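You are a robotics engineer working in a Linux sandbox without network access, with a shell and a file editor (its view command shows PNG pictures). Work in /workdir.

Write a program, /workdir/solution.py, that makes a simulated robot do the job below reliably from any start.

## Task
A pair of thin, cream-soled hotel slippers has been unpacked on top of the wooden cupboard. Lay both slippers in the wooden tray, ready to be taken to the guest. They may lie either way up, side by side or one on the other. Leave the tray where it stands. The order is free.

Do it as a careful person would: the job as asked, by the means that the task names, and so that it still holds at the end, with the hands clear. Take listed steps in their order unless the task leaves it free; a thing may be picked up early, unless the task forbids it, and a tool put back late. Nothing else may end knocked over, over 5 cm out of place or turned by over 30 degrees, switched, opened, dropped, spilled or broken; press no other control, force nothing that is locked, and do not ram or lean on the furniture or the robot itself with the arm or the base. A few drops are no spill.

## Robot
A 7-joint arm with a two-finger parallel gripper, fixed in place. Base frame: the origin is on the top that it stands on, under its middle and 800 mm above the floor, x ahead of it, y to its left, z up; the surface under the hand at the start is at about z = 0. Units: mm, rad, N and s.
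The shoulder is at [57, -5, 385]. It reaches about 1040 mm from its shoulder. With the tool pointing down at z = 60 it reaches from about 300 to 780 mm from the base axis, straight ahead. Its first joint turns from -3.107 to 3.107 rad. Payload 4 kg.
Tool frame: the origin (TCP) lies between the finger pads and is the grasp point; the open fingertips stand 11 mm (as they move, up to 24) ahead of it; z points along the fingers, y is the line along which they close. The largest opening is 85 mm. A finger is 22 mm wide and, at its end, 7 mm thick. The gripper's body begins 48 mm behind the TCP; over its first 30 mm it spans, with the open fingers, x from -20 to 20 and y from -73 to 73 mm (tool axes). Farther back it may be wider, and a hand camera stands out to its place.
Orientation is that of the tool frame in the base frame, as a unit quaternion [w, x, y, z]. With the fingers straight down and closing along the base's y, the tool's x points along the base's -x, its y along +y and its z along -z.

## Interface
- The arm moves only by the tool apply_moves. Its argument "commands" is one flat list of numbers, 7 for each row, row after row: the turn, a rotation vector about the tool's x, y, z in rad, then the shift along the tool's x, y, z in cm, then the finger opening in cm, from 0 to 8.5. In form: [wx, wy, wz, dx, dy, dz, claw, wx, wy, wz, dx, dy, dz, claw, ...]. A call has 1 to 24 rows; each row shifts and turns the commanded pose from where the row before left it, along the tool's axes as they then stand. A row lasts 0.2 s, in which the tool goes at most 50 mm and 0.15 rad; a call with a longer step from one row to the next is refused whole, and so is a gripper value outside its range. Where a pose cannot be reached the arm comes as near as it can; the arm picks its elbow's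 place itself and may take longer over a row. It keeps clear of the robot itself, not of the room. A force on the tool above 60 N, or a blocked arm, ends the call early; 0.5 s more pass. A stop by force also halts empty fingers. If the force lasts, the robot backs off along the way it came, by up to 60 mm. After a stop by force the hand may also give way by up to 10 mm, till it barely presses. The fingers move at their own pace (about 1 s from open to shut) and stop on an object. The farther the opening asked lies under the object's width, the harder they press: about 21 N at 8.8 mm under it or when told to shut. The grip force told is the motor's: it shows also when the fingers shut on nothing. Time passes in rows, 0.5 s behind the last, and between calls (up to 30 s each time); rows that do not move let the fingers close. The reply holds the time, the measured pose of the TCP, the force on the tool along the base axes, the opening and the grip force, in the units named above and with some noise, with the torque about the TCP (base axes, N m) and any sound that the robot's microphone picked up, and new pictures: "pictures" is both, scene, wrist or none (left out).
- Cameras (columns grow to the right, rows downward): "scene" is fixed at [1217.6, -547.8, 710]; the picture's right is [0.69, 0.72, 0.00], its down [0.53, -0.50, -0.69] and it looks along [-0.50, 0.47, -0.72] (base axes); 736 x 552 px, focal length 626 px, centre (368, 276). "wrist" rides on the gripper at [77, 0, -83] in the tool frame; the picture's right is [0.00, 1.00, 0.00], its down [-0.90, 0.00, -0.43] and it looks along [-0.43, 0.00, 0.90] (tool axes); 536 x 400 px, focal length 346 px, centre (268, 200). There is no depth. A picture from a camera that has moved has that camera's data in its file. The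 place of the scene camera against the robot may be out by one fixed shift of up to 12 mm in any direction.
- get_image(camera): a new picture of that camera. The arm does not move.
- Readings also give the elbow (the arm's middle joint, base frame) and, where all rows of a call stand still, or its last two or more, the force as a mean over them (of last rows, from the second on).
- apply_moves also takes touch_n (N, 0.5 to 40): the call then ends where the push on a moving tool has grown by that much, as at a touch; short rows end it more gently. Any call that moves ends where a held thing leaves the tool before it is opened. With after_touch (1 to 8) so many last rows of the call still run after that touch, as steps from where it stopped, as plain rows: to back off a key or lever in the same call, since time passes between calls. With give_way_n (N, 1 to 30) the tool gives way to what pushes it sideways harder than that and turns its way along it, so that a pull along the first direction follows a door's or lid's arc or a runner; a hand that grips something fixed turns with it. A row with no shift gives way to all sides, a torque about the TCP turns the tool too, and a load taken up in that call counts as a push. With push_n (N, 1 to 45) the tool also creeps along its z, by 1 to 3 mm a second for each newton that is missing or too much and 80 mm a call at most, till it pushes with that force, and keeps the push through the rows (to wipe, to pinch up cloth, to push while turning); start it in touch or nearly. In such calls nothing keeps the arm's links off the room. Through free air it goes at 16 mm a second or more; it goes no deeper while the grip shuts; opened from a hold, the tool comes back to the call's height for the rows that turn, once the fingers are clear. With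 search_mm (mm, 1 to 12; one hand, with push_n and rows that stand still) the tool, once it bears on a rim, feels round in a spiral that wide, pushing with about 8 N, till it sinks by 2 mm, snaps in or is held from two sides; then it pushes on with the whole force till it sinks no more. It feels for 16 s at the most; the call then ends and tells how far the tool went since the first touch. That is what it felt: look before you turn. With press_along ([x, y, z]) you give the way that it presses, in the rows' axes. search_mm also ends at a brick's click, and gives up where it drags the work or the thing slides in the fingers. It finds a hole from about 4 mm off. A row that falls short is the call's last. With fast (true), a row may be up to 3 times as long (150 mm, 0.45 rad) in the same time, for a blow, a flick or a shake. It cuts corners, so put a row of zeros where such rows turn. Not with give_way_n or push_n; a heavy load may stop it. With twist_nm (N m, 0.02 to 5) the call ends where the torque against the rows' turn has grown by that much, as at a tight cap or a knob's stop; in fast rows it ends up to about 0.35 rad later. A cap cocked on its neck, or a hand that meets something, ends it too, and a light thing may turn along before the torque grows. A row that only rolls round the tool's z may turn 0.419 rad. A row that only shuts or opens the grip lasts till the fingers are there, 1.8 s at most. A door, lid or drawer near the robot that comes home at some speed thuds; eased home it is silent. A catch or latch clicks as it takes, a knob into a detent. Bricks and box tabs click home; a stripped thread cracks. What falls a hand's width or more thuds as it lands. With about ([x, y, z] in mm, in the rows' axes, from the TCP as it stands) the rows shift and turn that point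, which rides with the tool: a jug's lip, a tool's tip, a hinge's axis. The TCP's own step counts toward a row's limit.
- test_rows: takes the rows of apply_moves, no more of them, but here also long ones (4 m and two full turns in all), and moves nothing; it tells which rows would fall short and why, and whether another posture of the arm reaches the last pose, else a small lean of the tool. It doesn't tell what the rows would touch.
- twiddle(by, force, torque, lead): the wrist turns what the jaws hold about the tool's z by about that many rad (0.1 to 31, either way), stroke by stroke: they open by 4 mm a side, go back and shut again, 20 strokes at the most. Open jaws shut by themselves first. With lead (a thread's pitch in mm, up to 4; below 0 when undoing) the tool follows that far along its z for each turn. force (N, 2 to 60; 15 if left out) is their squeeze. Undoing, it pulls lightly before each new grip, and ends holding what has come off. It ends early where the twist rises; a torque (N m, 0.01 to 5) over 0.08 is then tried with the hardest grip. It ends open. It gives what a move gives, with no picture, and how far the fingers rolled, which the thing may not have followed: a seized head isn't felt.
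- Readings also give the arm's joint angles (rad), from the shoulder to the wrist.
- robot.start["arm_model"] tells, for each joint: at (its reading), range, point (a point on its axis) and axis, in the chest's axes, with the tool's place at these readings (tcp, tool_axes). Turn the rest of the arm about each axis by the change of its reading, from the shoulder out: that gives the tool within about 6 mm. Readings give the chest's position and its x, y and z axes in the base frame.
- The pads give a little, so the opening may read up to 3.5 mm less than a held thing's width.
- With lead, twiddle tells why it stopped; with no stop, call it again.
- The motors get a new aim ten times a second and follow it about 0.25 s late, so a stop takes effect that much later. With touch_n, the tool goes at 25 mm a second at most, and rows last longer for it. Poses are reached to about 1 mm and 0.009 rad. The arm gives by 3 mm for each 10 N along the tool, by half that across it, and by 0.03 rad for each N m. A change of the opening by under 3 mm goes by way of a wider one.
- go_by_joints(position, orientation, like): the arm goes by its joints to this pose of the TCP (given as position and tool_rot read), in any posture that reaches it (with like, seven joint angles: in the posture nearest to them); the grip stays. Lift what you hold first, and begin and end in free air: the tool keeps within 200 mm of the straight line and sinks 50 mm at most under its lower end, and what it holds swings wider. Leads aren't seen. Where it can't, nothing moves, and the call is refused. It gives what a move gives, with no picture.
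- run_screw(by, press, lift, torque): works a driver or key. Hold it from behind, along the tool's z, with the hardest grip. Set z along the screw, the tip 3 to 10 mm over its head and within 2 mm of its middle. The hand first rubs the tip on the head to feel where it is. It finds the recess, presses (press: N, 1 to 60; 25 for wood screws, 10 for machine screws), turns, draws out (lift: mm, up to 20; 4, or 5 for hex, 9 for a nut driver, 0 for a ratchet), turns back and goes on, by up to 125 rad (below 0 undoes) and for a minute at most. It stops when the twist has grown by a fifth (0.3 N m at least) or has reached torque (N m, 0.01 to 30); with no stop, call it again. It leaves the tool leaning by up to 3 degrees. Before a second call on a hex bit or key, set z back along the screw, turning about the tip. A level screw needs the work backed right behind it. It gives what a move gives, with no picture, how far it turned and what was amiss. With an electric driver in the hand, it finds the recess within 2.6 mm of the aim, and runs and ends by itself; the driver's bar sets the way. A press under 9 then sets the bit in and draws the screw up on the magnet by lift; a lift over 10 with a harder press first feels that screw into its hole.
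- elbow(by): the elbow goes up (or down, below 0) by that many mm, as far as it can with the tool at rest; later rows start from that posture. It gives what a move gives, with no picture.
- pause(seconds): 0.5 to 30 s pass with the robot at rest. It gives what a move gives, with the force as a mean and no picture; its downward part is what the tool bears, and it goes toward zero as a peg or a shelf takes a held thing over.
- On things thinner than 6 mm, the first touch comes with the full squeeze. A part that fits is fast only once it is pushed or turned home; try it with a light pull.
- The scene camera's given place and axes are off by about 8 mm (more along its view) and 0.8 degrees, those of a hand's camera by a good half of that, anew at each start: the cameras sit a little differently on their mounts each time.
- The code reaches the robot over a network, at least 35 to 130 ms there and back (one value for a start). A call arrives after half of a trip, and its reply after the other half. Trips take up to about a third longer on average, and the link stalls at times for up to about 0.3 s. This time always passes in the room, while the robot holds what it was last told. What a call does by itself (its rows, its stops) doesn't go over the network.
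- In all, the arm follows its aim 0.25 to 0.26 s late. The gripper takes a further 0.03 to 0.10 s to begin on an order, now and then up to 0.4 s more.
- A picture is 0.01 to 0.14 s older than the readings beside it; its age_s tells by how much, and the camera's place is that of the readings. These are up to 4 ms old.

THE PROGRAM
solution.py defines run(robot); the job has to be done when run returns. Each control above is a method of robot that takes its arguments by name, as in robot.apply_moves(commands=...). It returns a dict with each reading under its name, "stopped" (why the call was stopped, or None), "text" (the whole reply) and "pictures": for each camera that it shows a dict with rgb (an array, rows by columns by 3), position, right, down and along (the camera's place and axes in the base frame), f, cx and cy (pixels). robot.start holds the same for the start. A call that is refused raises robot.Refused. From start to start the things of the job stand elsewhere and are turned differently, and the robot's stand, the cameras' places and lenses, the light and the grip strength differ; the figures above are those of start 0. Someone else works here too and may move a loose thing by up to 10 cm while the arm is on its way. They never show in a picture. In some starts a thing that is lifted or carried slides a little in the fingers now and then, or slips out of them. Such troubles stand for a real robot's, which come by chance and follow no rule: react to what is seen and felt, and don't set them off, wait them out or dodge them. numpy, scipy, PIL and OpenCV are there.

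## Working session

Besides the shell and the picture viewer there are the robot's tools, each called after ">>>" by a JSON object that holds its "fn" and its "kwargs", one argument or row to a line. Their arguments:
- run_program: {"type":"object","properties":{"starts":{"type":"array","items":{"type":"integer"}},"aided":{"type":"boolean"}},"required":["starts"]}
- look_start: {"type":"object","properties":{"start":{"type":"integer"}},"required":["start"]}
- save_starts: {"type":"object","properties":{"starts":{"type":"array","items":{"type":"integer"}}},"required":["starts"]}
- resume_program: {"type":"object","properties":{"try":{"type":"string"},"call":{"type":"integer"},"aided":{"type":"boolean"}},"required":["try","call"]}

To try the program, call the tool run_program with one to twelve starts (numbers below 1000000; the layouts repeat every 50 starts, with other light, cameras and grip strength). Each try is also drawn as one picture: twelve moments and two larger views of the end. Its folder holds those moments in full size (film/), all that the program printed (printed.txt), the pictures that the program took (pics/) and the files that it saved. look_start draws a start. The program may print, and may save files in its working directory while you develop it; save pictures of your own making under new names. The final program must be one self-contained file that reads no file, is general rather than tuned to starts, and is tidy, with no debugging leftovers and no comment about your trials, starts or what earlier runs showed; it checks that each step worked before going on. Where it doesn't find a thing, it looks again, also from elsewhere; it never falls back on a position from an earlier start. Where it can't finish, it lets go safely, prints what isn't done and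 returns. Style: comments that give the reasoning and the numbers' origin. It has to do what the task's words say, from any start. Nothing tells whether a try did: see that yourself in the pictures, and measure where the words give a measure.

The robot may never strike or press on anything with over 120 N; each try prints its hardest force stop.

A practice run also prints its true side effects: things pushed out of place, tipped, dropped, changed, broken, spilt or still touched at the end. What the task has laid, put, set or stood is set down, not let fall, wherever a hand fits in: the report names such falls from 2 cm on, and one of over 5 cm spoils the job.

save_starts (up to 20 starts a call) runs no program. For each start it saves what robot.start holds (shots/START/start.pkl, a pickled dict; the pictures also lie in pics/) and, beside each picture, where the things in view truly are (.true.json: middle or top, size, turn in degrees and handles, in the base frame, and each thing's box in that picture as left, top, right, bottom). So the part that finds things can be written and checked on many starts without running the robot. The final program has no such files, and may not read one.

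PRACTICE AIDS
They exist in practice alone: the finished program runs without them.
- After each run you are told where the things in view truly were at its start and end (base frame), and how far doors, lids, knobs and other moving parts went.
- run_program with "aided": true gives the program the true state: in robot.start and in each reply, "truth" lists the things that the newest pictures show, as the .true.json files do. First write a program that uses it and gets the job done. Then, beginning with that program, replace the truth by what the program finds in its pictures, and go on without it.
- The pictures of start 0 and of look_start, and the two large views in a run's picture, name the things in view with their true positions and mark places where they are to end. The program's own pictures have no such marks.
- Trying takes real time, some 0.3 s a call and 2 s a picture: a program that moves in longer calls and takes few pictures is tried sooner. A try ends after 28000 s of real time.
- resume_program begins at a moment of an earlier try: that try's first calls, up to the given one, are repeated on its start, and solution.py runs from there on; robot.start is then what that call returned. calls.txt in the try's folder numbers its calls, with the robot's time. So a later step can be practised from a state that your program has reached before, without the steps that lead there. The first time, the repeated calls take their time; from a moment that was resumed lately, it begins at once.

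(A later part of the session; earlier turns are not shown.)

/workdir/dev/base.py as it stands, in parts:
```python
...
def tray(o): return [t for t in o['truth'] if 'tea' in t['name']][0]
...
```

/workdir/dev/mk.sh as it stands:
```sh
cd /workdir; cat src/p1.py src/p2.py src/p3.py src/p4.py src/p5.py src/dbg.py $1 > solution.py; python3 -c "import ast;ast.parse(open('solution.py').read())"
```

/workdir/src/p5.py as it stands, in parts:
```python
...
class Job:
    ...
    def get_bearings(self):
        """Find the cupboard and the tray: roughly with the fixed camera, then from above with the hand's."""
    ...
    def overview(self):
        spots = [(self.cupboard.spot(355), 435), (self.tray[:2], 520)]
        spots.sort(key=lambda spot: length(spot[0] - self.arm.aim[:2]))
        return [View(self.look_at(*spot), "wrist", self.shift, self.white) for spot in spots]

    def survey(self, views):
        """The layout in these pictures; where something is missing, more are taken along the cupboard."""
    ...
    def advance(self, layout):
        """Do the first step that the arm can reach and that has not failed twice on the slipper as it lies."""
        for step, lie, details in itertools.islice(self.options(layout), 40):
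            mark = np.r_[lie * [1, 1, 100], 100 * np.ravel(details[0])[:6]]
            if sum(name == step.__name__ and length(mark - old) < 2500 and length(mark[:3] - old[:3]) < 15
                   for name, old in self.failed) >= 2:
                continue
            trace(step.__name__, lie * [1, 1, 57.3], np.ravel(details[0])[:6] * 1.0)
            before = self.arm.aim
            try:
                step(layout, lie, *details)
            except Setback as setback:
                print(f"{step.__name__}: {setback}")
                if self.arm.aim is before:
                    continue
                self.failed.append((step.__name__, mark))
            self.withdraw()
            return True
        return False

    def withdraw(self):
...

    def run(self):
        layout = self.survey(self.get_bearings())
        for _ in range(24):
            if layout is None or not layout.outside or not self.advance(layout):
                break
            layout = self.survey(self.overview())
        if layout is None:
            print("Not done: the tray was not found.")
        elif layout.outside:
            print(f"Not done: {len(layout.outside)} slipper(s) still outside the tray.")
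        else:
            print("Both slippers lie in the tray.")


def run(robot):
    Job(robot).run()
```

View /workdir/runs/015_start12/film.png

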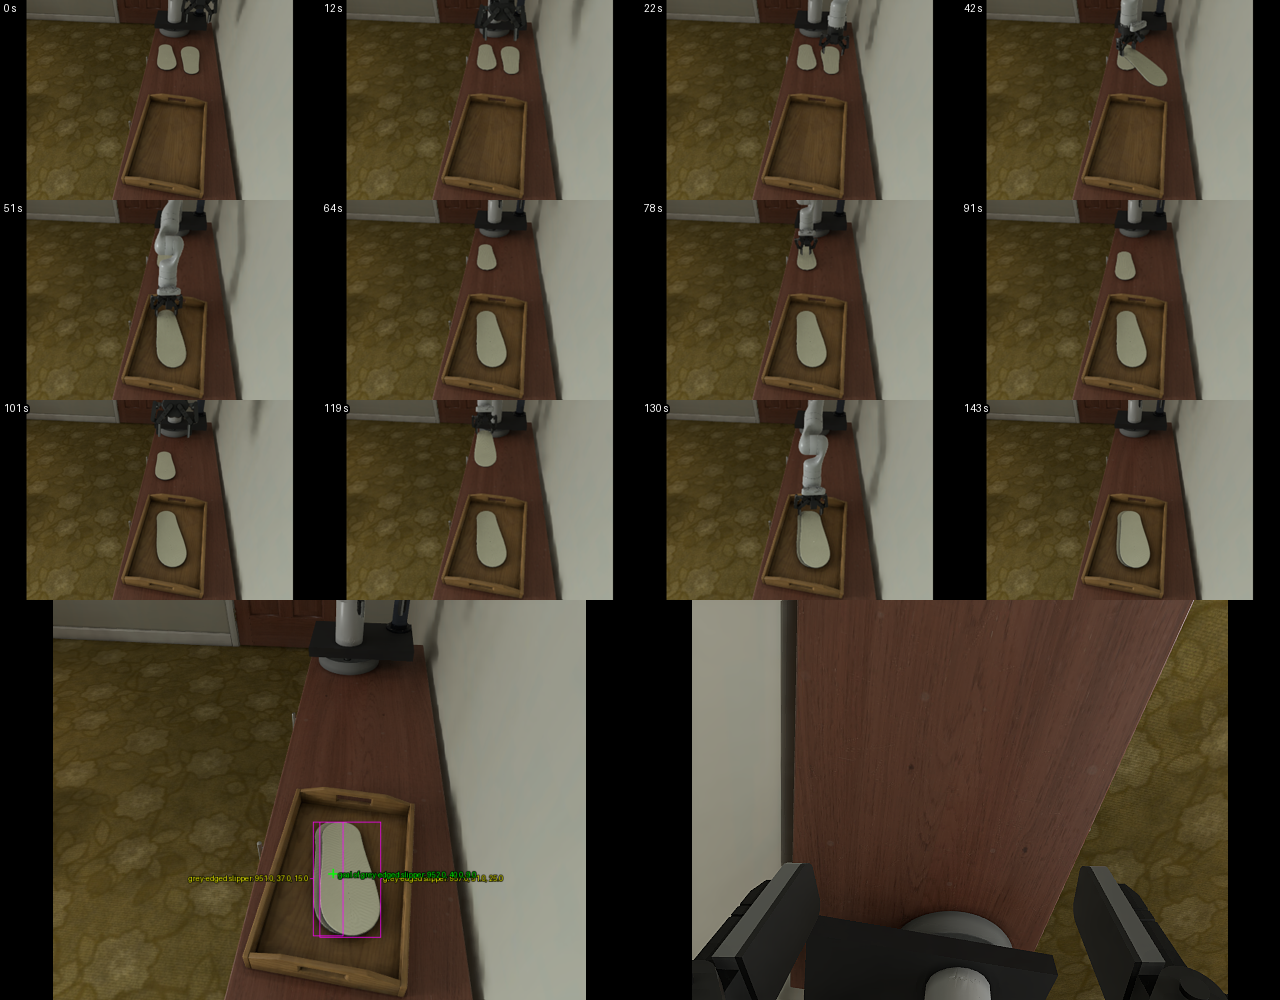

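View /workdir/runs/015_start6/film.png

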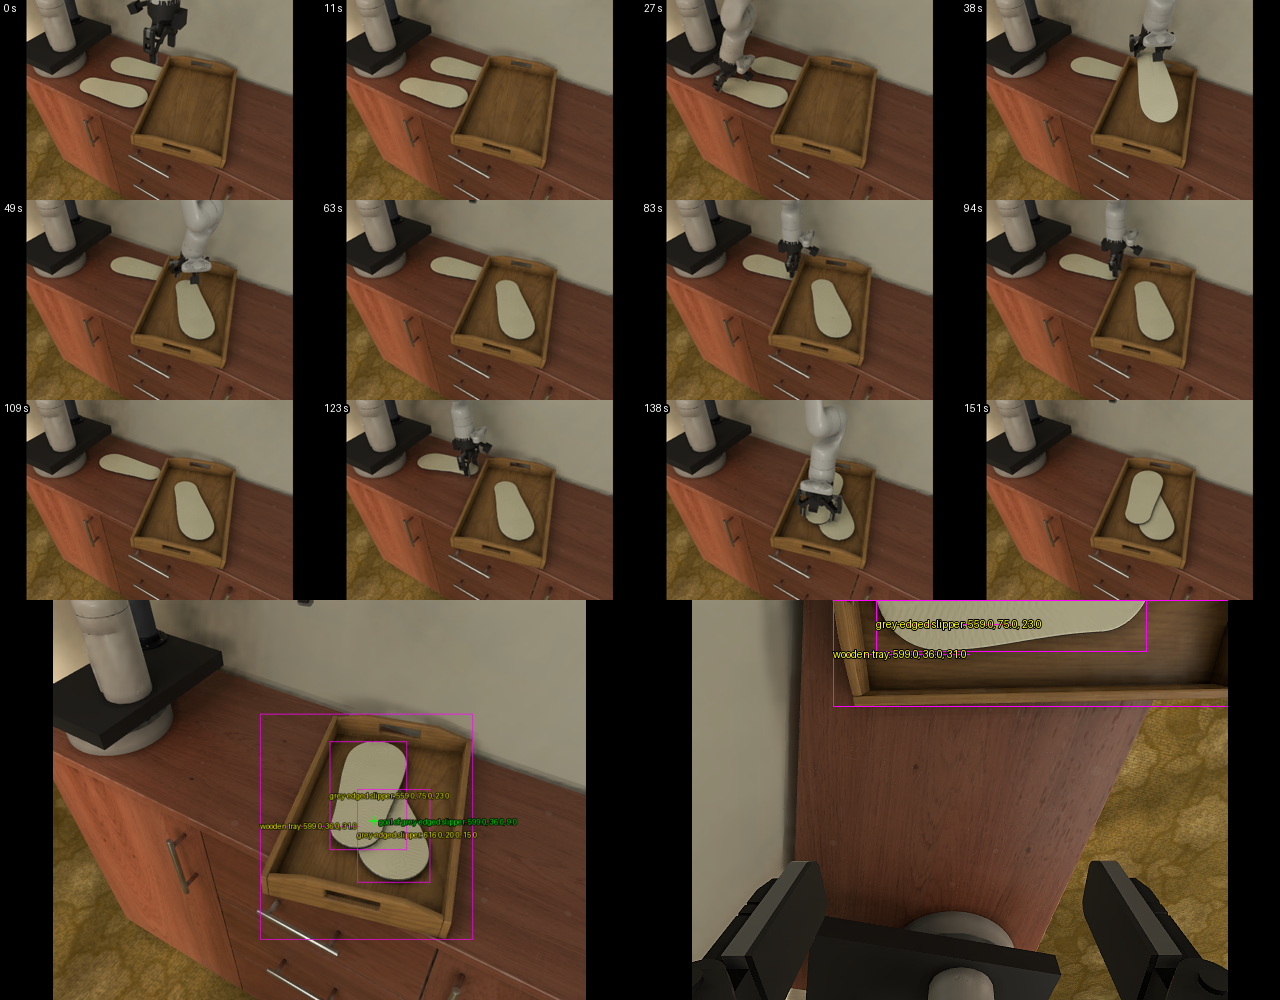

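```bash
cd /workdir && python3 - <<'E'
p=open('src/p5.py').read()
old=p[p.index("    def run(self):"):p.index("def run(robot):")]
new='''    def run(self):
        layout, mishaps = None, 0
        for _ in range(24):
            try:
                self.withdraw()
                layout = None
                layout = self.survey(self.get_bearings() if self.white is None or self.tray is None else self.overview())
                if layout is None or not layout.outside or not self.advance(layout):
                    break
            except (Setback, self.robot.Refused) as setback:
                print(f"Setback: {setback}")
                mishaps += 1
                if mishaps > 5:
                    break
        if layout is None:
            print("Not done: the tray was not found.")
        elif layout.outside:
            print(f"Not done: {len(layout.outside)} slipper(s) still outside the tray.")
        else:
            print("Both slippers lie in the tray.")


'''
p=p.replace(old,new)
p=p.replace('''            self.withdraw()
            return True
''','''            return True
''')
open('src/p5.py','w').write(p)
E
sh dev/mk.sh
```

```text
(no output)
```

>>> {"fn": "run_program", "kwargs": {
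  "starts": [47,40,21,8,16,36,10,34,41,24,15,29]
}}

```text
start 47: the program ran to its end; ended at 294 s after 171 calls; force stops 0; side effects: tea tray was pushed out of place; picture: runs/016_start47/film.png
truly, at the start (base frame, mm): grey-edged slipper middle [269.0, -33.0, 6.0]; tea tray top [553.0, 53.0, 12.0], turned 136.0 degrees; grey-edged slipper middle [181.0, 108.0, 6.0]
truly, at the end (base frame, mm): grey-edged slipper middle [585.0, -31.0, 15.0]; tea tray top [582.0, -40.0, 9.0], turned 155.0 degrees; grey-edged slipper middle [716.0, -132.0, 53.0]; wooden tray middle [582.0, -40.0, 31.0], turned 155.0 degrees
truly, parts that move: top amenity cupboard drawer slides from 0 (shut) to 308 (open) mm: 0 at the start, 0 to 0 on the way, 0 at the end; left amenity cupboard door turns from 0 (shut) to 108 (open) degrees: 0 at the start, 0 to 0 on the way, 0 at the end
t 15 q [-0.   0.7 -0.3  0.8  0.2  1.6 -0.1] tray (550 58 136) out (260 -34 13) (190 104 159) in
slide [260.4 -34.1  12.7] [343.3 -15.4  31.5   0.2   0.    0. ]
   close [-1.  -1.9] z 10 sole 86/86
   press level 0.3 [0.2, 0.9, 1.3]
   slid [-1.5, 3.4, 8.5] [-0.5  3.   2.9]
t 49 q [ 0.   0.7 -0.3  0.8  0.2  1.6 -0.1] tray (551 58 137) out (189 104 159) (291 -58 -20) in
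pick_and_lay [291.3 -57.7 339.7] [-0.5  0. ]
   close [ 3.  -1.5] z 12 sole 12/12
   down [1.1 0.5 4.8] [-0.2, -0.2, 3.0]
   gap 76.8 20.2 [-1.2, -2.7, 20.8]
   stop: stopped in row 4: the held thing left the tool; the commanded pose is now the measured one
pick_and_lay: stopped in row 4: the held thing left the tool; the commanded pose is now the measured one
t 83 q [ 0.   0.7 -0.3  0.8  0.2  1.6 -0.1] tray (551 58 137) out (303 -67 -17) (190 104 159) in
pick_and_lay [303.3 -66.7 342.9] [-0.5  0. ]
   close [ 1.8 -1. ] z 11 sole 12/12
   down [-0.2  0.8  2.8] [-0.4, 0.0, 3.4]
   gap 78.8 18.8 [2.2, -1.3, 9.4]
   tray change [ 0.5 -0.5  0.1]
   laid [-0.9 -2.5  7.8] True [-0.1, -0.8, 1.7] 76.6
t 130 q [ 0.   0.7 -0.3  0.8  0.2  1.6 -0.1] tray (550 58 137) out (189 104 159) in (547 71 -20)
slide [189.  104.3 159. ] [231.4  88.   33.4  -0.4  -0.2   0.1]
   close [2.9 0. ] z 10 sole 90/90
   press level -2.7 [0.5, -0.7, 1.1]
   slid [-3.4, 5.3, 8.8] [-3.6  2.4  2.8]
t 167 q [ 0.   0.7 -0.2  0.8  0.1  1.6 -0.1] tray (590 -2 148) out (238 8 148) in (584 10 -8)
slide [237.8   8.3 148.4] [311.1 -34.8  32.3   1.   -0.   -0.1]
   close [-0.8 -1.9] z 10 sole 79/79
   press level -2.9 [-0.4, 0.0, 1.6]
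   slid [3.2, 5.7, 8.1] [1.9 2.1 3.1]
t 200 q [-0.1  0.7 -0.2  0.8  0.2  1.6 -0.1] tray (584 -27 154) out (237 -21 135) in (576 -15 -3)
slide [237.3 -20.9 135.5] [268.4 -51.5  32.9  -0.8  -0.1   0.1]
   close [ 0.5 -0.1] z 10 sole 92/92
   press level -2.9 [0.9, -0.2, 2.1]
   slid [0.9, 3.0, 9.3] [-0.2  1.   2.7]
t 234 q [-0.2  0.7 -0.3  0.8  0.2  1.6 -0.1] tray (582 -35 155) out (237 -52 124) in (574 -23 -1)
pick_and_lay [237.5 -52.1 124.1] [0.  3.1]
   close [-0.6 -3.9] z 8 sole 79/79
   down [ 0.5 -0.1  2.6] [-1.2, 0.5, 0.2]
   gap 79.2 20.5 [3.3, 1.1, 5.8]
   tray change [ 0.5  0.8 -0.3]
   laid [1.1 0.7 7.1] False [-0.4, 0.0, 1.2] 77.9
   still held
   still held
   still held
t 294 q [-0.1  0.3 -0.4  1.7  0.1  1.1 -0.1] tray (582 -35 155) out in (671 -94 -42) (576 -29 15)
Both slippers lie in the tray.

start 40: the program ran to its end; ended at 264 s after 161 calls; force stops 1, the hardest at 60 N; side effects: none; picture: runs/016_start40/film.png
truly, at the start (base frame, mm): grey-edged slipper middle [334.0, 32.0, 6.0]; tea tray top [614.0, 125.0, 13.0], turned 7.0 degrees; grey-edged slipper middle [160.0, 103.0, 8.0]; wooden tray middle [615.0, 125.0, 35.0], turned 7.0 degrees
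truly, at the end (base frame, mm): grey-edged slipper middle [640.0, 132.0, 23.0]; tea tray top [607.0, 124.0, 9.0], turned 8.0 degrees; grey-edged slipper middle [552.0, 135.0, 15.0]; wooden tray middle [607.0, 124.0, 31.0], turned 8.0 degrees
truly, parts that move: left amenity cupboard door turns from 0 (shut) to 108 (open) degrees: 0 at the start, 0 to 0 on the way, 0 at the end
.4   0.4]
   close [ 3.4 -5.6] z 10 sole 84/84
   press level -1.5 [0.5, -1.0, 2.6]
   slid [1.5, -2.7, 6.6] [-0.1 -0.9  1.7]
t 50 q [ 0.4  0.6  0.4  1.  -0.3  1.4  0.2] tray (615 130 8) out (145 178 -179) (328 28 27) in
pick_and_lay [144.7 177.8 180.6] [0.  3.1]
   close [-4.4  0.1] z 9 sole 68/68
   down [0.4 0.  1.5] [-0.7, -0.6, 0.8]
   gap 71.9 33.0 [0.6, -2.1, 14.9]
   tray change [ 0.5 -1.5  0.4]
   stop: stopped in row 15: the force on the tool passed its limit at 60 N (the readings are from after the stop); the commanded pose is now the measured one
pick_and_lay: stopped in row 15: the force on the tool passed its limit at 60 N (the readings are from after the stop); the commanded pose is now the measured one
t 95 q [ 0.5  0.3  0.4  1.8 -0.1  1.1  0.1] tray (614 129 7) out (327 27 27) in (573 138 -179)
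pull [326.8  27.3  27.4] [396.3  68.3  37.5   0.1   0.    0. ]
   close [-32.4 -15.6] z 10 sole 71/85
pull: the slipper is not where it was
t 112 q [ 0.4  0.6  0.4  1.  -0.2  1.4  0.1] tray (615 130 8) out (328 28 27) in (571 139 -178)
pull [327.9  27.8  27.3] [396.6  68.3  37.5   0.1   0.    0. ]
   close [-33.5 -15.9] z 10 sole 72/88
pull: the slipper is not where it was
t 130 q [ 0.4  0.6  0.4  1.  -0.2  1.4  0.1] tray (614 129 8) out (327 27 27) in (572 138 -179)
pull [327.4  27.5  27.3] [388.2  44.   37.5   0.4   0.    0. ]
   close [-1.2  0. ] z 10 sole 86/86
   tray close [-0.2  0.5]
   press level 0.6 [0.7, -0.3, 1.6]
   pulled [8.7, 3.6, 15.1] [9.8 1.5 6.2]
   stop: stopped in row 3: the held thing left the tool; the commanded pose is now the measured one
   back [-3.0, -1.4, 0.7]
   pulled [7.9, 2.8, 11.3] [7.3 1.6 6.1]
   back [-2.6, -1.6, -0.9]
   pulled [3.5, 1.8, 11.4] [5.3 1.2 5.5]
   back [-3.4, -1.5, 0.4]
t 178 q [ 0.4  0.6  0.4  1.  -0.2  1.4  0.1] tray (609 128 8) out (274 -9 34) in (565 136 -177)
slide [274.2  -9.   33.6] [345.   38.   31.5   0.6   0.    0. ]
   close [-3.2 -0.8] z 10 sole 86/86
   press level 0.0 [0.5, -0.5, 1.2]
   slid [2.0, 1.6, 7.7] [2.5 0.7 3.3]
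t 211 q [ 0.3  0.7  0.2  0.8 -0.2  1.5  0.1] tray (608 128 9) out (309 -40 82) in (564 136 -177)
pick_and_lay [309.4 -40.3  81.7] [0. 0.]
   close [-6.  1.] z 10 sole 24/24
   down [ 0.2 -0.2  1.2] [0.1, 0.0, -0.4]
   gap 74.7 31.0 [0.5, -1.7, 12.5]
   tray change [0. 0. 0.]
   laid [ 1.9 -0.  15. ] True [0.7, -0.8, 1.2] 68.7
   still held
t 264 q [ 0.6  0.3  0.4  1.8 -0.1  1.1  0.1] tray (608 128 9) out in (564 134 -179) (633 128 27)
Both slippers lie in the tray.

start 21: the program ran to its end; ended at 155 s after 93 calls; force stops 0; side effects: none; picture: runs/016_start21/film.png
truly, at the start (base frame, mm): grey-edged slipper middle [328.0, -85.0, 6.0]; tea tray top [654.0, 98.0, 13.0], turned 0.0 degrees; grey-edged slipper middle [335.0, 111.0, 6.0]; wooden tray middle [654.0, 98.0, 35.0], turned 0.0 degrees
truly, at the end (base frame, mm): grey-edged slipper middle [660.0, 85.0, 15.0]; tea tray top [651.0, 99.0, 9.0], turned -2.0 degrees; grey-edged slipper middle [616.0, 130.0, 22.0]; wooden tray middle [651.0, 99.0, 31.0], turned -2.0 degrees
truly, parts that move: top amenity cupboard drawer slides from 0 (shut) to 308 (open) mm: 0 at the start, 0 to 0 on the way, 0 at the end; left amenity cupboard door turns from 0 (shut) to 108 (open) degrees: 0 at the start, 0 to 0 on the way, 0 at the end
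t 13 q [ 0.2  0.7  0.2  0.9 -0.1  1.4  0.1] tray (655 98 0) out (323 -83 -20) (348 109 -178) in
pick_and_lay [322.7 -82.6 339.7] [-0.4  0. ]
   close [-1.4 -1.4] z 11 sole 12/12
   down [ 0.5 -1.4  1.2] [0.2, 0.3, 0.0]
   gap 76.5 20.9 [3.2, 1.4, 13.8]
   tray change [0.1 0.  0.1]
   laid [ 2.7 -0.3  9. ] True [-0.1, 0.0, 0.2] 74.9
t 62 q [ 0.3  0.2  0.1  1.8 -0.   1.1  0. ] tray (655 98 0) out (348 110 -177) in (655 85 -12)
pull [347.5 110.2 182.6] [419.2 125.   37.5  -0.3   0.   -0. ]
   close [-2.9  0.6] z 10 sole 82/82
   tray close [ 0.  -3.2]
   press level -2.8 [0.7, 0.0, 2.0]
   pulled [9.1, -1.9, 13.7] [8.3 0.3 6. ]
   back [-2.7, 0.3, -0.2]
   pulled [7.7, -3.1, 12.1] [8.  1.2 6.4]
   back [-3.7, 1.2, 0.6]
   pulled [6.4, -2.7, 15.0] [7.5 0.6 6.2]
   back [-3.8, 0.8, 3.0]
t 108 q [ 0.2  0.7  0.1  0.8 -0.1  1.5  0.1] tray (653 99 -1) out (292 133 180) in (653 86 -14)
pick_and_lay [292.2 133.3 180. ] [0.  3.1]
   close [-1.6  1.1] z 9 sole 76/76
   down [-1.6  0.8  1.1] [0.4, 1.3, 0.1]
   gap 78.1 19.1 [0.4, 0.0, 5.8]
   tray change [0. 0. 0.]
   laid [-1.7 -0.4 11.2] True [-0.9, 0.1, 1.9] 76.9
t 155 q [ 0.3  0.2  0.1  1.8 -0.   1.1  0. ] tray (653 99 -1) out in (628 130 179) (655 87 -15)
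Both slippers lie in the tray.

start 8: the program ran to its end; ended at 199 s after 118 calls; force stops 0; side effects: none; picture: runs/016_start8/film.png
truly, at the start (base frame, mm): grey-edged slipper middle [307.0, -44.0, 6.0]; tea tray top [515.0, 58.0, 14.0], turned -97.0 degrees; grey-edged slipper middle [284.0, 114.0, 6.0]; wooden tray middle [516.0, 58.0, 36.0], turned -97.0 degrees
truly, at the end (base frame, mm): grey-edged slipper middle [230.0, -52.0, 6.0]; tea tray top [514.0, 63.0, 9.0], turned -97.0 degrees; grey-edged slipper middle [491.0, 21.0, 15.0]; wooden tray middle [514.0, 63.0, 31.0], turned -97.0 degrees
truly, parts that move: top amenity cupboard drawer slides from 0 (shut) to 308 (open) mm: 0 at the start, 0 to 0 on the way, 0 at the end
t 13 q [ 0.2  0.6  0.1  0.9 -0.1  1.6  0. ] tray (509 64 84) out (287 119 179) (290 -42 15) in
pull [286.6 118.7 178.9] [360.8 117.3  37.5  -0.1   0.   -0. ]
   close [ 4.5 -3. ] z 10 sole 84/84
   tray close [ 6.  -0.2]
   press level -3.1 [-0.4, -0.7, 1.0]
   pulled [5.7, -0.8, 14.2] [6.1 0.2 6.3]
   back [-0.2, -0.3, -1.3]
   pulled [7.0, -0.7, 17.0] [ 6.7 -0.   6.5]
   back [0.5, -0.7, -0.4]
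   pulled [6.2, -1.6, 14.2] [5.9 0.9 6.8]
   back [0.3, 0.4, -0.4]
t 65 q [ 0.2  0.7  0.1  0.8 -0.1  1.7  0. ] tray (509 66 84) out (214 125 -179) (289 -43 15) in
pick_and_lay [213.5 124.6 181.3] [0.  3.1]
   close [ 5.2 -3. ] z 11 sole 81/81
   down [-0.9  0.4  0.6] [0.2, 0.5, -0.1]
   gap 73.7 32.7 [0.4, 0.8, 16.0]
   tray change [ 0.1 -0.7  0. ]
   laid [ 1.4 -0.8 12.2] True [0.6, 0.1, 0.8] 66.0
t 114 q [ 0.2  0.3 -0.   1.8  0.   1.1 -0. ] tray (509 66 83) out (290 -42 15) in (490 28 -110)
pull [290.4 -42.4  15.2] [343.9 -22.8  37.5  -0.1   0.   -0. ]
   close [ 4.8 -2.5] z 10 sole 75/75
   tray close [ 8.  -4.1]
   press level 0.8 [0.4, 0.2, 1.8]
   pulled [9.8, 0.1, 17.3] [10.6 -0.9  5.8]
   stop: stopped in row 3: the held thing left the tool; the commanded pose is now the measured one
   back [-2.9, -0.8, 0.5]
   pulled [10.7, 0.7, 15.3] [10.5 -0.3  5.9]
   stop: stopped in row 3: the held thing left the tool; the commanded pose is now the measured one
   back [-2.4, -1.2, -0.3]
   pulled [8.8, 1.5, 12.3] [ 7.7 -0.3  5.5]
   back [-1.3, -0.3, 0.2]
t 164 q [ 0.2  0.7  0.   0.8 -0.   1.7  0. ] tray (509 70 84) out (238 -57 28) in (490 33 -110)
pull [237.5 -57.   28.3] [344.5 -23.2  37.5  -0.1   0.   -0. ]
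   close [ 4.9 -2.1] z 10 sole 82/82
   tray close [ 7.1 -1.8]
   press level -0.8 [-1.1, -1.0, 1.8]
   pulled [7.4, -1.0, 18.3] [ 8.8 -1.   6.9]
   stop: stopped in row 3: the held thing left the tool; the commanded pose is now the measured one
   back [-2.4, -0.5, 0.2]
t 199 q [ 0.1  0.7  0.   0.8 -0.   1.7  0. ] tray (510 70 83) out (217 -53 28) in (490 34 -110)
Not done: 1 slipper(s) still outside the tray.

start 16: the program ran to its end; ended at 258 s after 158 calls; force stops 0; side effects: none; picture: runs/016_start16/film.png
truly, at the start (base frame, mm): grey-edged slipper middle [391.0, -82.0, 6.0]; tea tray top [608.0, 46.0, 14.0], turned -139.0 degrees; grey-edged slipper middle [264.0, 70.0, 6.0]; wooden tray middle [608.0, 47.0, 36.0], turned -139.0 degrees
truly, at the end (base frame, mm): grey-edged slipper middle [632.0, 64.0, 22.0]; tea tray top [598.0, 38.0, 9.0], turned -142.0 degrees; grey-edged slipper middle [539.0, 25.0, 15.0]; wooden tray middle [598.0, 38.0, 31.0], turned -142.0 degrees
truly, parts that move: top amenity cupboard drawer slides from 0 (shut) to 308 (open) mm: 0 at the start, 0 to 0 on the way, 0 at the end; left amenity cupboard door turns from 0 (shut) to 108 (open) degrees: 0 at the start, 0 to 0 on the way, 0 at the end; middle amenity cupboard drawer slides from 0 (shut) to 308 (open) mm: 0 at the start, 0 to 0 on the way, 0 at the end
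t 15 q [ 0.2  0.6  0.3  0.9 -0.2  1.5  0.1] tray (605 44 41) out (271 65 152) (375 -87 14) in
pull [270.5  64.8 151.5] [357.6  37.5  37.5  -0.6   0.   -0. ]
   close [0.4 0.2] z 10 sole 89/89
   tray close [1.5 0.5]
   press level -2.9 [0.1, 0.2, 1.1]
   pulled [4.7, -4.7, 16.5] [ 4.6 -2.3  6.3]
   back [0.1, -0.1, 0.3]
   pulled [5.1, -4.6, 16.9] [ 5.1 -2.8  6.5]
   back [1.3, -0.2, -0.1]
t 59 q [ 0.2  0.6  0.4  0.9 -0.2  1.5  0.1] tray (604 44 40) out (251 129 136) (374 -87 14) in
pick_and_lay [251.2 129.1 135.9] [0.  3.1]
   close [ 1.6 -1.1] z 9 sole 78/78
   down [1.  0.1 1.9] [0.6, 0.5, 0.6]
   gap 73.5 33.2 [0.7, 1.0, 11.2]
   tray change [ 0.7 -1.5  0.2]
   laid [-0.7 -1.7 10. ] True [1.6, 0.2, 1.8] 65.7
t 110 q [ 0.5  0.3  0.3  1.8 -0.1  1.1  0.1] tray (604 44 40) out (375 -87 14) in (558 29 -156)
pull [375.3 -87.3  13.9] [377.2 -68.7  37.5   0.2   0.    0. ]
   close [3.5 0.5] z 10 sole 71/71
   tray close [ 6.2 -1.5]
   press level 0.6 [0.6, 0.1, 1.6]
   pulled [7.7, -0.9, 11.1] [ 7.1 -1.1  4.9]
   back [-4.5, 0.2, 3.9]
   pulled [8.0, 0.9, 13.5] [ 8.1 -0.5  5.5]
   stop: stopped in row 3: the held thing left the tool; the commanded pose is now the measured one
   back [-2.5, -1.4, 0.4]
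   pulled [7.3, 1.6, 10.8] [5.8 0.2 6. ]
   back [-3.0, -1.0, 0.9]
t 159 q [ 0.2  0.6  0.3  0.9 -0.2  1.5  0.1] tray (588 42 38) out (326 -87 4) in (539 29 -159)
pull [326.3 -86.8   4.4] [400.7 -82.8  37.5   0.7   0.    0. ]
   close [6.4 0.9] z 10 sole 77/77
   tray close [ 9.4 -1.4]
   press level 0.4 [-1.0, 0.3, 1.3]
   pulled [8.1, 4.6, 14.5] [8.  0.8 6.1]
   stop: stopped in row 3: the held thing left the tool; the commanded pose is now the measured one
   back [-1.8, -1.0, -1.4]
   pulled [7.4, 3.1, 10.6] [7.1 0.6 5.8]
   back [-1.3, -0.8, -0.8]
   pulled [4.0, 2.1, 11.4] [ 5.3 -0.5  5.4]
   back [-2.9, -0.8, 0.2]
t 209 q [ 0.2  0.7  0.3  0.8 -0.2  1.6  0.1] tray (595 37 38) out (274 -83 -18) in (547 25 -159)
pick_and_lay [273.7 -82.9 342. ] [-0.5  0. ]
   close [ 2.1 -1.9] z 8 sole 12/12
   down [ 1.7 -1.7  0.7] [0.0, 0.2, -0.7]
   gap 74.9 33.5 [1.7, 0.2, 13.2]
   tray change [ 0.9 -1.7  0. ]
   laid [ 0.1 -1.7 14.8] True [0.0, -1.1, 1.4] 69.3
t 258 q [ 0.4  0.3  0.2  1.8 -0.1  1.1  0.1] tray (595 37 38) out in (546 24 -161) (623 53 50)
Both slippers lie in the tray.

start 36: the program ran to its end; ended at 370 s after 221 calls; force stops 0; side effects: none; picture: runs/016_start36/film.png
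truly, at the start (base frame, mm): grey-edged slipper middle [339.0, -91.0, 6.0]; tea tray top [564.0, -45.0, 14.0], turned 177.0 degrees; grey-edged slipper middle [352.0, 65.0, 6.0]; wooden tray middle [564.0, -45.0, 36.0], turned 177.0 degrees
truly, at the end (base frame, mm): grey-edged slipper middle [511.0, -60.0, 15.0]; tea tray top [556.0, -58.0, 9.0], turned -178.0 degrees; grey-edged slipper middle [564.0, -21.0, 20.0]; wooden tray middle [556.0, -58.0, 31.0], turned -178.0 degrees
truly, parts that move: top amenity cupboard drawer slides from 0 (shut) to 308 (open) mm: 0 at the start, 0 to 0 on the way, 0 at the end; left amenity cupboard door turns from 0 (shut) to 108 (open) degrees: 0 at the start, 0 to 0 on the way, 0 at the end; middle amenity cupboard drawer slides from 0 (shut) to 308 (open) mm: 0 at the start, 0 to 0 on the way, 0 at the end
   press level 0.9 [0.0, -0.4, 0.7]
   pulled [9.8, -0.4, 15.4] [7.5 0.  6. ]
   back [-3.0, 0.1, 1.0]
   pulled [10.1, -0.2, 15.3] [ 7.6 -0.3  5.6]
   back [-2.6, 0.6, 0.3]
   pulled [7.7, -0.3, 12.4] [ 6.  -0.3  5.2]
   back [-2.4, -0.3, -1.3]
t 112 q [-0.2  0.6 -0.3  1.   0.2  1.5 -0.1] tray (557 -47 -1) out (217 -112 17) (279 62 172) in
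slide [ 217.  -111.8   17.2] [ 218.6 -117.    33.4   -1.3   -0.1    0.3]
   close [-4.9 -1. ] z 10 sole 94/94
   press level 0.0 [0.4, 0.0, 2.3]
   slid [-0.2, -0.9, 6.0] [-1.   0.4  1.9]
t 146 q [-0.1  0.6 -0.   1.   0.   1.5 -0. ] tray (557 -47 -1) out (234 -0 102) (244 -85 90) in
pick_and_lay [243.9 -84.7  89.8] [0.  3.1]
   close [-4.9 -3.1] z 7 sole 33/33
   down [0.2 0.3 2. ] [0.2, 0.6, -0.7]
   gap 74.0 37.6 [1.2, -2.4, 14.7]
   tray change [ 0.5 -0.  -0.1]
   laid [ 0.5 -0.8 10.1] True [-0.2, -0.5, 0.2] 63.6
t 192 q [ 0.   0.2 -0.   1.8  0.   1.1 -0. ] tray (556 -48 -1) out (278 62 172) in (523 -53 163)
pull [278.2  62.1 171.6] [332.6  49.   37.5  -0.    0.   -0. ]
   close [-2.2  1. ] z 10 sole 78/86
   tray close [-0.4 -1.4]
   press level -2.8 [1.0, -0.3, 1.3]
   pulled [10.4, -1.5, 15.7] [ 8.8 -0.1  6. ]
   back [-3.1, 0.0, -0.4]
   pulled [10.2, -2.4, 18.7] [ 8.5 -0.2  6.2]
   back [-2.1, 0.8, 0.4]
   pulled [9.2, -2.3, 15.5] [8.7 0.3 6.4]
   back [-2.7, 0.2, 0.2]
t 237 q [-0.1  0.6  0.   1.  -0.   1.5  0. ] tray (555 -56 1) out (228 87 159) in (521 -62 164)
pull [228.   86.7 158.7] [315.8  41.4  37.5   0.3   0.    0. ]
   close [-1.8  0.9] z 10 sole 87/87
   tray close [0.5 2.9]
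   press level -2.6 [-0.6, 0.2, 3.0]
   pulled [10.4, 1.3, 16.4] [10.4  1.5  5.8]
   back [-0.6, -0.6, -0.5]
   pulled [6.1, 1.5, 14.2] [5.9 1.1 5.5]
   back [-0.8, -0.5, 0.1]
t 277 q [-0.1  0.6  0.1  1.  -0.   1.5  0. ] tray (557 -58 2) out (215 83 154) in (526 -65 165)
slide [215.   82.9 153.6] [292.8  44.3  32.3  -0.5  -0.1   0. ]
   close [-2.5  0.6] z 10 sole 94/94
   press level -2.8 [0.0, -0.2, 1.4]
   slid [1.5, -4.5, 9.9] [ 0.4 -1.2  2.9]
t 308 q [-0.   0.6  0.2  1.  -0.1  1.5  0.1] tray (557 -58 2) out (187 139 169) in (526 -65 165)
pick_and_lay [186.9 139.  168.5] [0.  3.1]
   close [-3.1  1.9] z 10 sole 73/73
   down [ 0.2  0.1 -0.1] [0.6, 0.2, 0.1]
   gap 72.5 38.1 [0.9, -2.3, 18.8]
   tray change [ 0.3 -0.3 -0.1]
   laid [ 0.4 -0.6  8.5] True [-0.7, 1.1, 1.6] 62.6
   still held
   still held
t 370 q [ 0.1  0.2  0.1  1.8 -0.   1.1  0. ] tray (558 -58 2) out in (521 -64 165) (573 -28 152)
Both slippers lie in the tray.

start 10: the program ran to its end; ended at 109 s after 65 calls; force stops 0; side effects: none; picture: runs/016_start10/film.png
truly, at the start (base frame, mm): grey-edged slipper middle [316.0, -39.0, 16.0]; tea tray top [651.0, -11.0, 12.0], turned -179.0 degrees; grey-edged slipper middle [268.0, 123.0, 6.0]; wooden tray middle [651.0, -11.0, 34.0], turned -179.0 degrees
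truly, at the end (base frame, mm): grey-edged slipper middle [706.0, -25.0, 20.0]; tea tray top [659.0, -9.0, 9.0], turned -179.0 degrees; grey-edged slipper middle [631.0, 18.0, 16.0]; wooden tray middle [659.0, -9.0, 31.0], turned -179.0 degrees
truly, parts that move: top amenity cupboard drawer slides from 0 (shut) to 308 (open) mm: 0 at the start, 0 to 0 on the way, 0 at the end; left amenity cupboard door turns from 0 (shut) to 108 (open) degrees: 0 at the start, 0 to 0 on the way, 0 at the end; middle amenity cupboard drawer slides from 0 (shut) to 308 (open) mm: 0 at the start, 0 to 0 on the way, 0 at the end
t 12 q [-0.1  0.7 -0.2  0.9  0.2  1.4 -0.1] tray (651 -7 1) out (300 -37 10) (282 129 -176) in
pick_and_lay [282.2 128.6 183.6] [0.  3.1]
   close [-3.  -2.4] z 9 sole 74/74
   down [1.1 0.3 1. ] [0.4, 0.8, 0.3]
   gap 74.7 25.9 [1.1, -2.0, 14.8]
   tray change [ 0.1 -0.5  0.1]
   laid [0.8 1.5 7.5] False [0.2, 0.7, 0.8] 67.5
t 60 q [-0.1  0.3 -0.4  1.7  0.1  1.1 -0.1] tray (650 -7 1) out (300 -39 12) in (631 21 -172)
pick_and_lay [299.6 -38.7  11.8] [-0.5  0. ]
   close [-3.  -4.6] z 31 sole 14/14
   down [-0.9  1.1  1.2] [-0.5, -0.2, 0.4]
   gap 76.4 25.7 [-1.5, 1.7, 10.3]
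   tray change [ 9.1 -1.5  0.3]
   laid [ 0.3  0.7 11.9] True [-0.2, 0.1, -0.3] 75.1
t 109 q [-0.   0.3 -0.4  1.7  0.1  1.2 -0.1] tray (659 -5 0) out in (637 -12 163) (701 13 -18)
Both slippers lie in the tray.

start 34: the program ran to its end; ended at 145 s after 81 calls; force stops 0; side effects: none; picture: runs/016_start34/film.png
truly, at the start (base frame, mm): grey-edged slipper middle [362.0, -78.0, 6.0]; tea tray top [970.0, -6.0, 9.0], turned -74.0 degrees; grey-edged slipper middle [358.0, 69.0, 6.0]
truly, at the end (base frame, mm): grey-edged slipper middle [971.0, -15.0, 24.0]; tea tray top [970.0, -6.0, 9.0], turned -74.0 degrees; grey-edged slipper middle [973.0, 4.0, 15.0]
truly, parts that move: top amenity cupboard drawer slides from 0 (shut) to 308 (open) mm: 0 at the start, 0 to 0 on the way, 0 at the end; middle amenity cupboard drawer slides from 0 (shut) to 308 (open) mm: 0 at the start, 0 to 0 on the way, 0 at the end; left amenity cupboard door turns from 0 (shut) to 108 (open) degrees: 0 at the start, 0 to 0 on the way, 0 at the end
t 14 q [-0.   0.8 -0.   0.9  0.   0.9 -0. ] tray (967 -4 106) out (366 69 -177) (350 -80 8) in
pick_and_lay [365.7  69.2 183. ] [0.  3.1]
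   close [4.1 0.8] z 11 sole 68/68
   down [-0.1  0.7  0.9] [-0.8, 0.3, -0.2]
   gap 73.3 32.7 [-1.2, 1.0, 11.4]
   tray change [ 0.3 -0.5  0.1]
   laid [0.5 1.  2.9] False [-0.4, -0.1, -0.3] 70.1
t 66 q [-0.1  0.2 -0.2  1.8  0.   1.1 -0. ] tray (967 -5 106) out (350 -80 8) in (965 12 -61)
slide [349.7 -80.    8.1] [349.7 -80.   31.5   0.1   0.    0. ]
   close [3.1 0.6] z 10 sole 87/87
   press level 0.0 [0.1, 0.1, 1.7]
   slid [-3.2, 2.4, 7.8] [-2.   0.7  2.6]
t 96 q [-0.1  0.8 -0.1  0.8  0.1  1.  -0. ] tray (967 -4 106) out (409 -109 8) in (965 12 -61)
pick_and_lay [ 408.9 -108.6    7.8] [0. 0.]
   close [3.8 0.4] z 12 sole 30/30
   down [ 1.5 -1.6  0.3] [0.8, 0.3, -1.1]
   gap 72.7 31.5 [-2.4, -0.1, 16.4]
   tray change [ 0.2 -0.8  0.1]
   laid [-0.3 -2.6  5.9] False [0.0, -0.3, 0.1] 66.9
t 145 q [ 0.   0.2 -0.1  1.8  0.   1.1 -0. ] tray (967 -4 106) out in (966 -6 -57)
Both slippers lie in the tray.

start 41: the program ran to its end; ended at 153 s after 81 calls; force stops 0; side effects: none; picture: runs/016_start41/film.png
truly, at the start (base frame, mm): grey-edged slipper middle [362.0, -28.0, 6.0]; tea tray top [997.0, 35.0, 9.0], turned -49.0 degrees; grey-edged slipper middle [358.0, 119.0, 6.0]
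truly, at the end (base frame, mm): grey-edged slipper middle [998.0, 54.0, 23.0]; tea tray top [997.0, 35.0, 9.0], turned -49.0 degrees; grey-edged slipper middle [987.0, 26.0, 15.0]
truly, parts that move: top amenity cupboard drawer slides from 0 (shut) to 308 (open) mm: 0 at the start, 0 to 0 on the way, 0 at the end; middle amenity cupboard drawer slides from 0 (shut) to 308 (open) mm: 0 at the start, 0 to 0 on the way, 0 at the end
t 13 q [ 0.   0.8  0.   0.8 -0.   1.   0. ] tray (997 33 132) out (368 116 -177) (352 -32 8) in
pick_and_lay [367.7 116.4 183.2] [0.  3.1]
   close [2.6 2.2] z 10 sole 79/79
   down [ 0.8 -0.5  0.6] [0.9, -0.4, -0.1]
   gap 71.7 38.1 [-2.4, -0.9, 13.6]
   tray change [ 1.5  0.5 -0.4]
   laid [-0.2  0.3  6.2] False [0.1, 0.4, -0.4] 62.9
t 68 q [ 0.1  0.3 -0.1  1.7  0.   1.1 -0. ] tray (997 33 132) out (353 -32 8) (1288 259 84) in (980 30 -45)
slide [353.3 -32.1   8.4] [353.3 -32.1  31.5   0.1   0.    0. ]
   close [2. 2.] z 10 sole 85/85
   press level 0.0 [0.1, -0.5, 1.1]
   slid [-2.9, 0.1, 8.1] [-0.6  0.3  3. ]
t 101 q [ 0.   0.8 -0.   0.9  0.   0.9 -0. ] tray (997 33 132) out (443 -30 9) (1287 261 86) in (980 30 -45)
pick_and_lay [443.4 -30.1   8.8] [0. 0.]
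   close [-0.9  1.2] z 10 sole 30/30
   down [ 1.  -0.8  0.9] [0.6, -0.1, 0.2]
   gap 71.6 38.2 [-1.2, 1.8, 17.0]
   tray change [ 0.7 -0.2  0. ]
   laid [-0.2  0.1  4.8] False [0.8, 0.7, 0.5] 62.6
t 153 q [ 0.2  0.2 -0.1  1.7  0.   1.1 -0. ] tray (997 33 132) out (1289 259 85) in (991 56 -22) (981 29 -44)
Not done: 1 slipper(s) still outside the tray.

start 24: the program ran to its end; ended at 146 s after 81 calls; force stops 0; side effects: none; picture: runs/016_start24/film.png
truly, at the start (base frame, mm): grey-edged slipper middle [28.0, 362.0, 6.0]; tea tray top [-21.0, 897.0, 9.0], turned -70.0 degrees; grey-edged slipper middle [-119.0, 358.0, 6.0]
truly, at the end (base frame, mm): grey-edged slipper middle [-60.0, 883.0, 36.0]; tea tray top [-88.0, 1129.0, 9.0], turned -85.0 degrees; grey-edged slipper middle [-125.0, 1149.0, 15.0]
truly, parts that move: top amenity cupboard drawer slides from 0 (shut) to 308 (open) mm: 0 at the start, 0 to 0 on the way, 0 at the end; middle amenity cupboard drawer slides from 0 (shut) to 308 (open) mm: 0 at the start, 0 to 0 on the way, 0 at the end
t 15 q [ 1.8  0.8  0.4  0.9 -0.4  1.   0.2] tray (-24 900 109) out (-121 372 -87) (28 354 98) in
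pick_and_lay [-120.8  371.5  272.7] [0. 0.]
   close [0.8 0. ] z 7 sole 30/30
   down [-0.4 -0.1  2.3] [0.6, 0.0, 0.6]
   gap 71.1 37.0 [0.3, -1.2, 9.2]
   tray change [ 1.8  0.7 -0.1]
   laid [0.2 0.9 6.3] False [0.4, 0.2, 0.1] 63.1
t 73 q [ 1.6  0.5 -0.6  1.5  0.3  1.2 -0.2] tray (-24 900 110) out (27 353 97) in (-52 882 111)
slide [ 27.3 353.3  97.4] [ 27.3 353.3  31.5   1.7  -0.    0. ]
   close [1.8 1.1] z 10 sole 87/87
   press level 0.0 [0.4, 0.0, 1.8]
   slid [0.5, -2.7, 6.4] [ 0.5 -0.1  3.3]
t 107 q [ 1.6  0.8 -0.3  0.9  0.3  0.9 -0.1] tray (-24 900 110) out (27 443 97) in (-52 881 111)
pick_and_lay [ 27.4 442.7  97.2] [0. 0.]
   close [3.1 2. ] z 12 sole 30/30
   down [0.9 0.6 1.5] [0.1, -0.1, 0.1]
   gap 71.2 38.7 [0.3, -0.5, 16.4]
pick_and_lay: the slipper slipped out
t 146 q [ 1.6  0.5 -0.5  1.5  0.3  1.2 -0.2] tray (-91 1142 94) out (-58 899 -179) in (-126 1139 92)
Not done: 1 slipper(s) still outside the tray.

start 15: the program ran to its end; ended at 276 s after 162 calls; force stops 0; side effects: none; picture: runs/016_start15/film.png
truly, at the start (base frame, mm): grey-edged slipper middle [310.0, -30.0, 6.0]; tea tray top [630.0, -18.0, 13.0], turned 161.0 degrees; grey-edged slipper middle [290.0, 122.0, 6.0]; wooden tray middle [631.0, -18.0, 35.0], turned 161.0 degrees
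truly, at the end (base frame, mm): grey-edged slipper middle [683.0, -20.0, 23.0]; tea tray top [632.0, -16.0, 9.0], turned 161.0 degrees; grey-edged slipper middle [596.0, -7.0, 15.0]; wooden tray middle [632.0, -16.0, 31.0], turned 161.0 degrees
truly, parts that move: top amenity cupboard drawer slides from 0 (shut) to 308 (open) mm: 0 at the start, 0 to 0 on the way, 0 at the end; middle amenity cupboard drawer slides from 0 (shut) to 308 (open) mm: 0 at the start, 0 to 0 on the way, 0 at the end
5.3 119.3 184.4] [305.3 119.3  31.5   0.1   0.    0. ]
   close [-2.   2.9] z 10 sole 86/86
   press level -0.5 [-0.2, 0.8, 1.3]
   slid [3.5, -4.0, 13.1] [ 3.2 -2.2  2.2]
   stop: stopped in row 4: the held thing left the tool; the commanded pose is now the measured one
t 46 q [ 0.   0.6  0.1  1.  -0.1  1.4  0.1] tray (632 -19 162) out (276 148 -175) (307 -32 7) in
pick_and_lay [276.1 148.  184.9] [0.  3.1]
   close [-3.4  2. ] z 9 sole 70/70
   down [ 2.3 -1.   1.6] [-0.7, -0.5, -0.7]
   gap 66.4 36.5 [-0.5, -3.6, 14.0]
pick_and_lay: the slipper slipped out
t 76 q [ 0.   0.6  0.1  1.  -0.1  1.4  0.1] tray (632 -19 161) out (260 146 -178) (306 -31 7) in
pick_and_lay [260.3 145.6 182.4] [0.  3.1]
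   close [-3.8  1.4] z 9 sole 76/76
   down [-0.7 -1.   0.7] [0.4, 0.7, 0.0]
   gap 71.5 37.2 [-1.3, -1.9, 17.3]
   tray change [-0.4 -1.1 -0.2]
   laid [-0.7  1.7 10.3] True [1.0, -0.2, 1.2] 61.2
t 121 q [ 0.2  0.2 -0.   1.8  0.   1.1 -0. ] tray (633 -19 161) out (307 -31 6) in (607 -13 174)
pull [307.4 -31.5   6.5] [395.3 -21.7  37.5  -0.3   0.   -0. ]
   close [-4.  0.] z 10 sole 78/78
   tray close [0.  1.6]
   press level 0.0 [0.4, 0.5, 1.6]
   pulled [7.8, -3.9, 12.9] [ 8.8 -1.7  6.5]
   back [-2.6, 0.3, -0.9]
   pulled [5.2, -1.8, 12.2] [ 4.4 -0.7  6.3]
   back [-2.7, 1.0, 1.3]
t 161 q [-0.   0.6  0.1  1.  -0.1  1.4  0. ] tray (636 -15 160) out (264 -14 5) in (611 -10 173)
slide [263.9 -14.4   5.4] [348.6  -6.3  31.5   0.1   0.    0. ]
   close [-4.1  0.5] z 10 sole 86/86
   press level -0.2 [-0.3, -0.6, 1.5]
   slid [2.3, -2.1, 7.9] [ 2.5 -0.2  3.3]
t 196 q [-0.1  0.6 -0.   0.9  0.   1.4 -0. ] tray (635 -16 160) out (330 -21 83) in (611 -10 172)
pick_and_lay [330.2 -20.6  83.3] [0.  3.1]
   close [-7.5 -2.2] z 8 sole 70/70
   down [-1.9 -0.7  3.4] [0.2, -0.1, -0.7]
   gap 74.3 38.4 [-1.9, -1.1, 15.5]
   stop: stopped in row 4: the held thing left the tool; the commanded pose is now the measured one
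pick_and_lay: stopped in row 4: the held thing left the tool; the commanded pose is now the measured one
t 229 q [ 0.   0.6  0.1  1.  -0.   1.4  0. ] tray (636 -16 161) out (325 -11 72) in (611 -10 173)
pick_and_lay [325.2 -10.7  71.5] [0. 0.]
   close [-5.9  2.9] z 10 sole 24/24
   down [1.3 3.5 2.3] [0.4, -0.3, -0.4]
   gap 73.5 39.2 [0.0, -0.8, 16.4]
   tray change [-0.2 -1.  -0.1]
   laid [ 1.7  1.7 16.8] True [-0.3, 0.2, 1.9] 62.7
t 276 q [ 0.3  0.2  0.2  1.7 -0.   1.2  0.1] tray (636 -16 161) out in (610 -13 170) (678 -23 5)
Both slippers lie in the tray.

start 29: the program ran to its end; ended at 249 s after 147 calls; force stops 0; side effects: none; picture: runs/016_start29/film.png
truly, at the start (base frame, mm): grey-edged slipper middle [340.0, -5.0, 6.0]; tea tray top [642.0, -7.0, 13.0], turned 168.0 degrees; grey-edged slipper middle [280.0, 113.0, 6.0]; wooden tray middle [643.0, -7.0, 35.0], turned 168.0 degrees
truly, at the end (base frame, mm): grey-edged slipper middle [665.0, 14.0, 23.0]; tea tray top [636.0, -5.0, 9.0], turned 169.0 degrees; grey-edged slipper middle [589.0, 0.0, 15.0]; wooden tray middle [636.0, -5.0, 31.0], turned 169.0 degrees
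truly, parts that move: top amenity cupboard drawer slides from 0 (shut) to 308 (open) mm: 0 at the start, 0 to 0 on the way, 0 at the end; middle amenity cupboard drawer slides from 0 (shut) to 308 (open) mm: 0 at the start, 0 to 0 on the way, 0 at the end
t 13 q [-0.   0.7 -0.   0.9  0.   1.4 -0. ] tray (639 -6 168) out (289 112 -179) (327 -8 10) in
slide [289.1 111.9 180.9] [289.1 111.9  31.5   0.    0.    0. ]
   close [2. 1.] z 10 sole 86/86
   press level 0.1 [-0.4, -0.2, 2.3]
   slid [-0.2, -4.5, 8.8] [-2.3 -1.6  2.7]
t 45 q [ 0.   0.6  0.   0.9 -0.   1.4  0. ] tray (640 -6 168) out (287 142 -178) (328 -8 10) in
pick_and_lay [287.4 142.3 181.6] [0.  3.1]
   close [2.5 0.6] z 11 sole 74/74
   down [-0.   0.   1.5] [0.2, 0.3, -0.3]
   gap 71.6 37.1 [-1.1, -0.6, 11.1]
   tray change [-0.  -0.5 -0.2]
   laid [ 2.   1.1 10.2] True [0.6, -0.2, 1.4] 62.0
t 90 q [ 0.2  0.2 -0.1  1.8  0.   1.1 -0. ] tray (640 -6 168) out (328 -8 10) in (603 -2 -176)
pull [327.7  -7.6   9.8] [399.6  -5.1  37.5   0.1   0.    0. ]
   close [0.6 0.6] z 10 sole 86/86
   tray close [2.  0.8]
   press level 0.2 [0.6, -0.1, 2.1]
   pulled [8.8, 0.5, 14.1] [10.4  0.3  6.3]
   back [-3.8, 0.1, 0.6]
   pulled [8.9, 0.2, 13.5] [10.5  1.2  6.2]
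   back [-2.4, -0.2, -0.6]
   pulled [5.4, 1.2, 12.0] [5.3 0.4 5.8]
   back [-2.7, 0.7, -0.1]
t 135 q [-0.   0.6  0.   0.9 -0.   1.4  0. ] tray (635 -3 169) out (262 -17 14) in (597 1 -175)
slide [262.2 -16.8  13.8] [344.8   3.5  31.5   0.2   0.    0. ]
   close [0.9 0.4] z 10 sole 88/88
   press level 0.0 [-0.3, -0.8, 1.4]
   slid [2.4, -2.9, 10.4] [ 2.2 -1.3  3.3]
t 170 q [-0.   0.6 -0.1  1.   0.   1.4 -0. ] tray (634 -3 169) out (324 -15 76) in (597 1 -175)
pick_and_lay [323.7 -14.9  75.7] [0. 0.]
   close [-0.1  1.1] z 11 sole 30/30
   down [-0.3 -0.3  0.8] [0.9, 0.1, -0.1]
   gap 69.2 38.5 [0.1, -0.1, 16.5]
pick_and_lay: the slipper slipped out
t 202 q [ 0.   0.6  0.1  1.  -0.   1.4  0. ] tray (635 -4 169) out (331 3 75) in (598 0 -176)
pick_and_lay [330.9   3.3  74.6] [0. 0.]
   close [-0.5  0.2] z 9 sole 30/30
   down [ 1.4 -1.1  1.3] [0.1, 1.1, -0.9]
   gap 71.8 37.6 [-1.2, 0.3, 13.3]
   tray change [ 0.5 -0.6 -0.1]
   laid [ 0.4  1.5 16.8] True [0.0, 1.5, 1.2] 62.7
t 249 q [ 0.4  0.2  0.2  1.8 -0.   1.2  0.1] tray (635 -3 169) out in (598 1 -175) (654 17 -11)
Both slippers lie in the tray.
```

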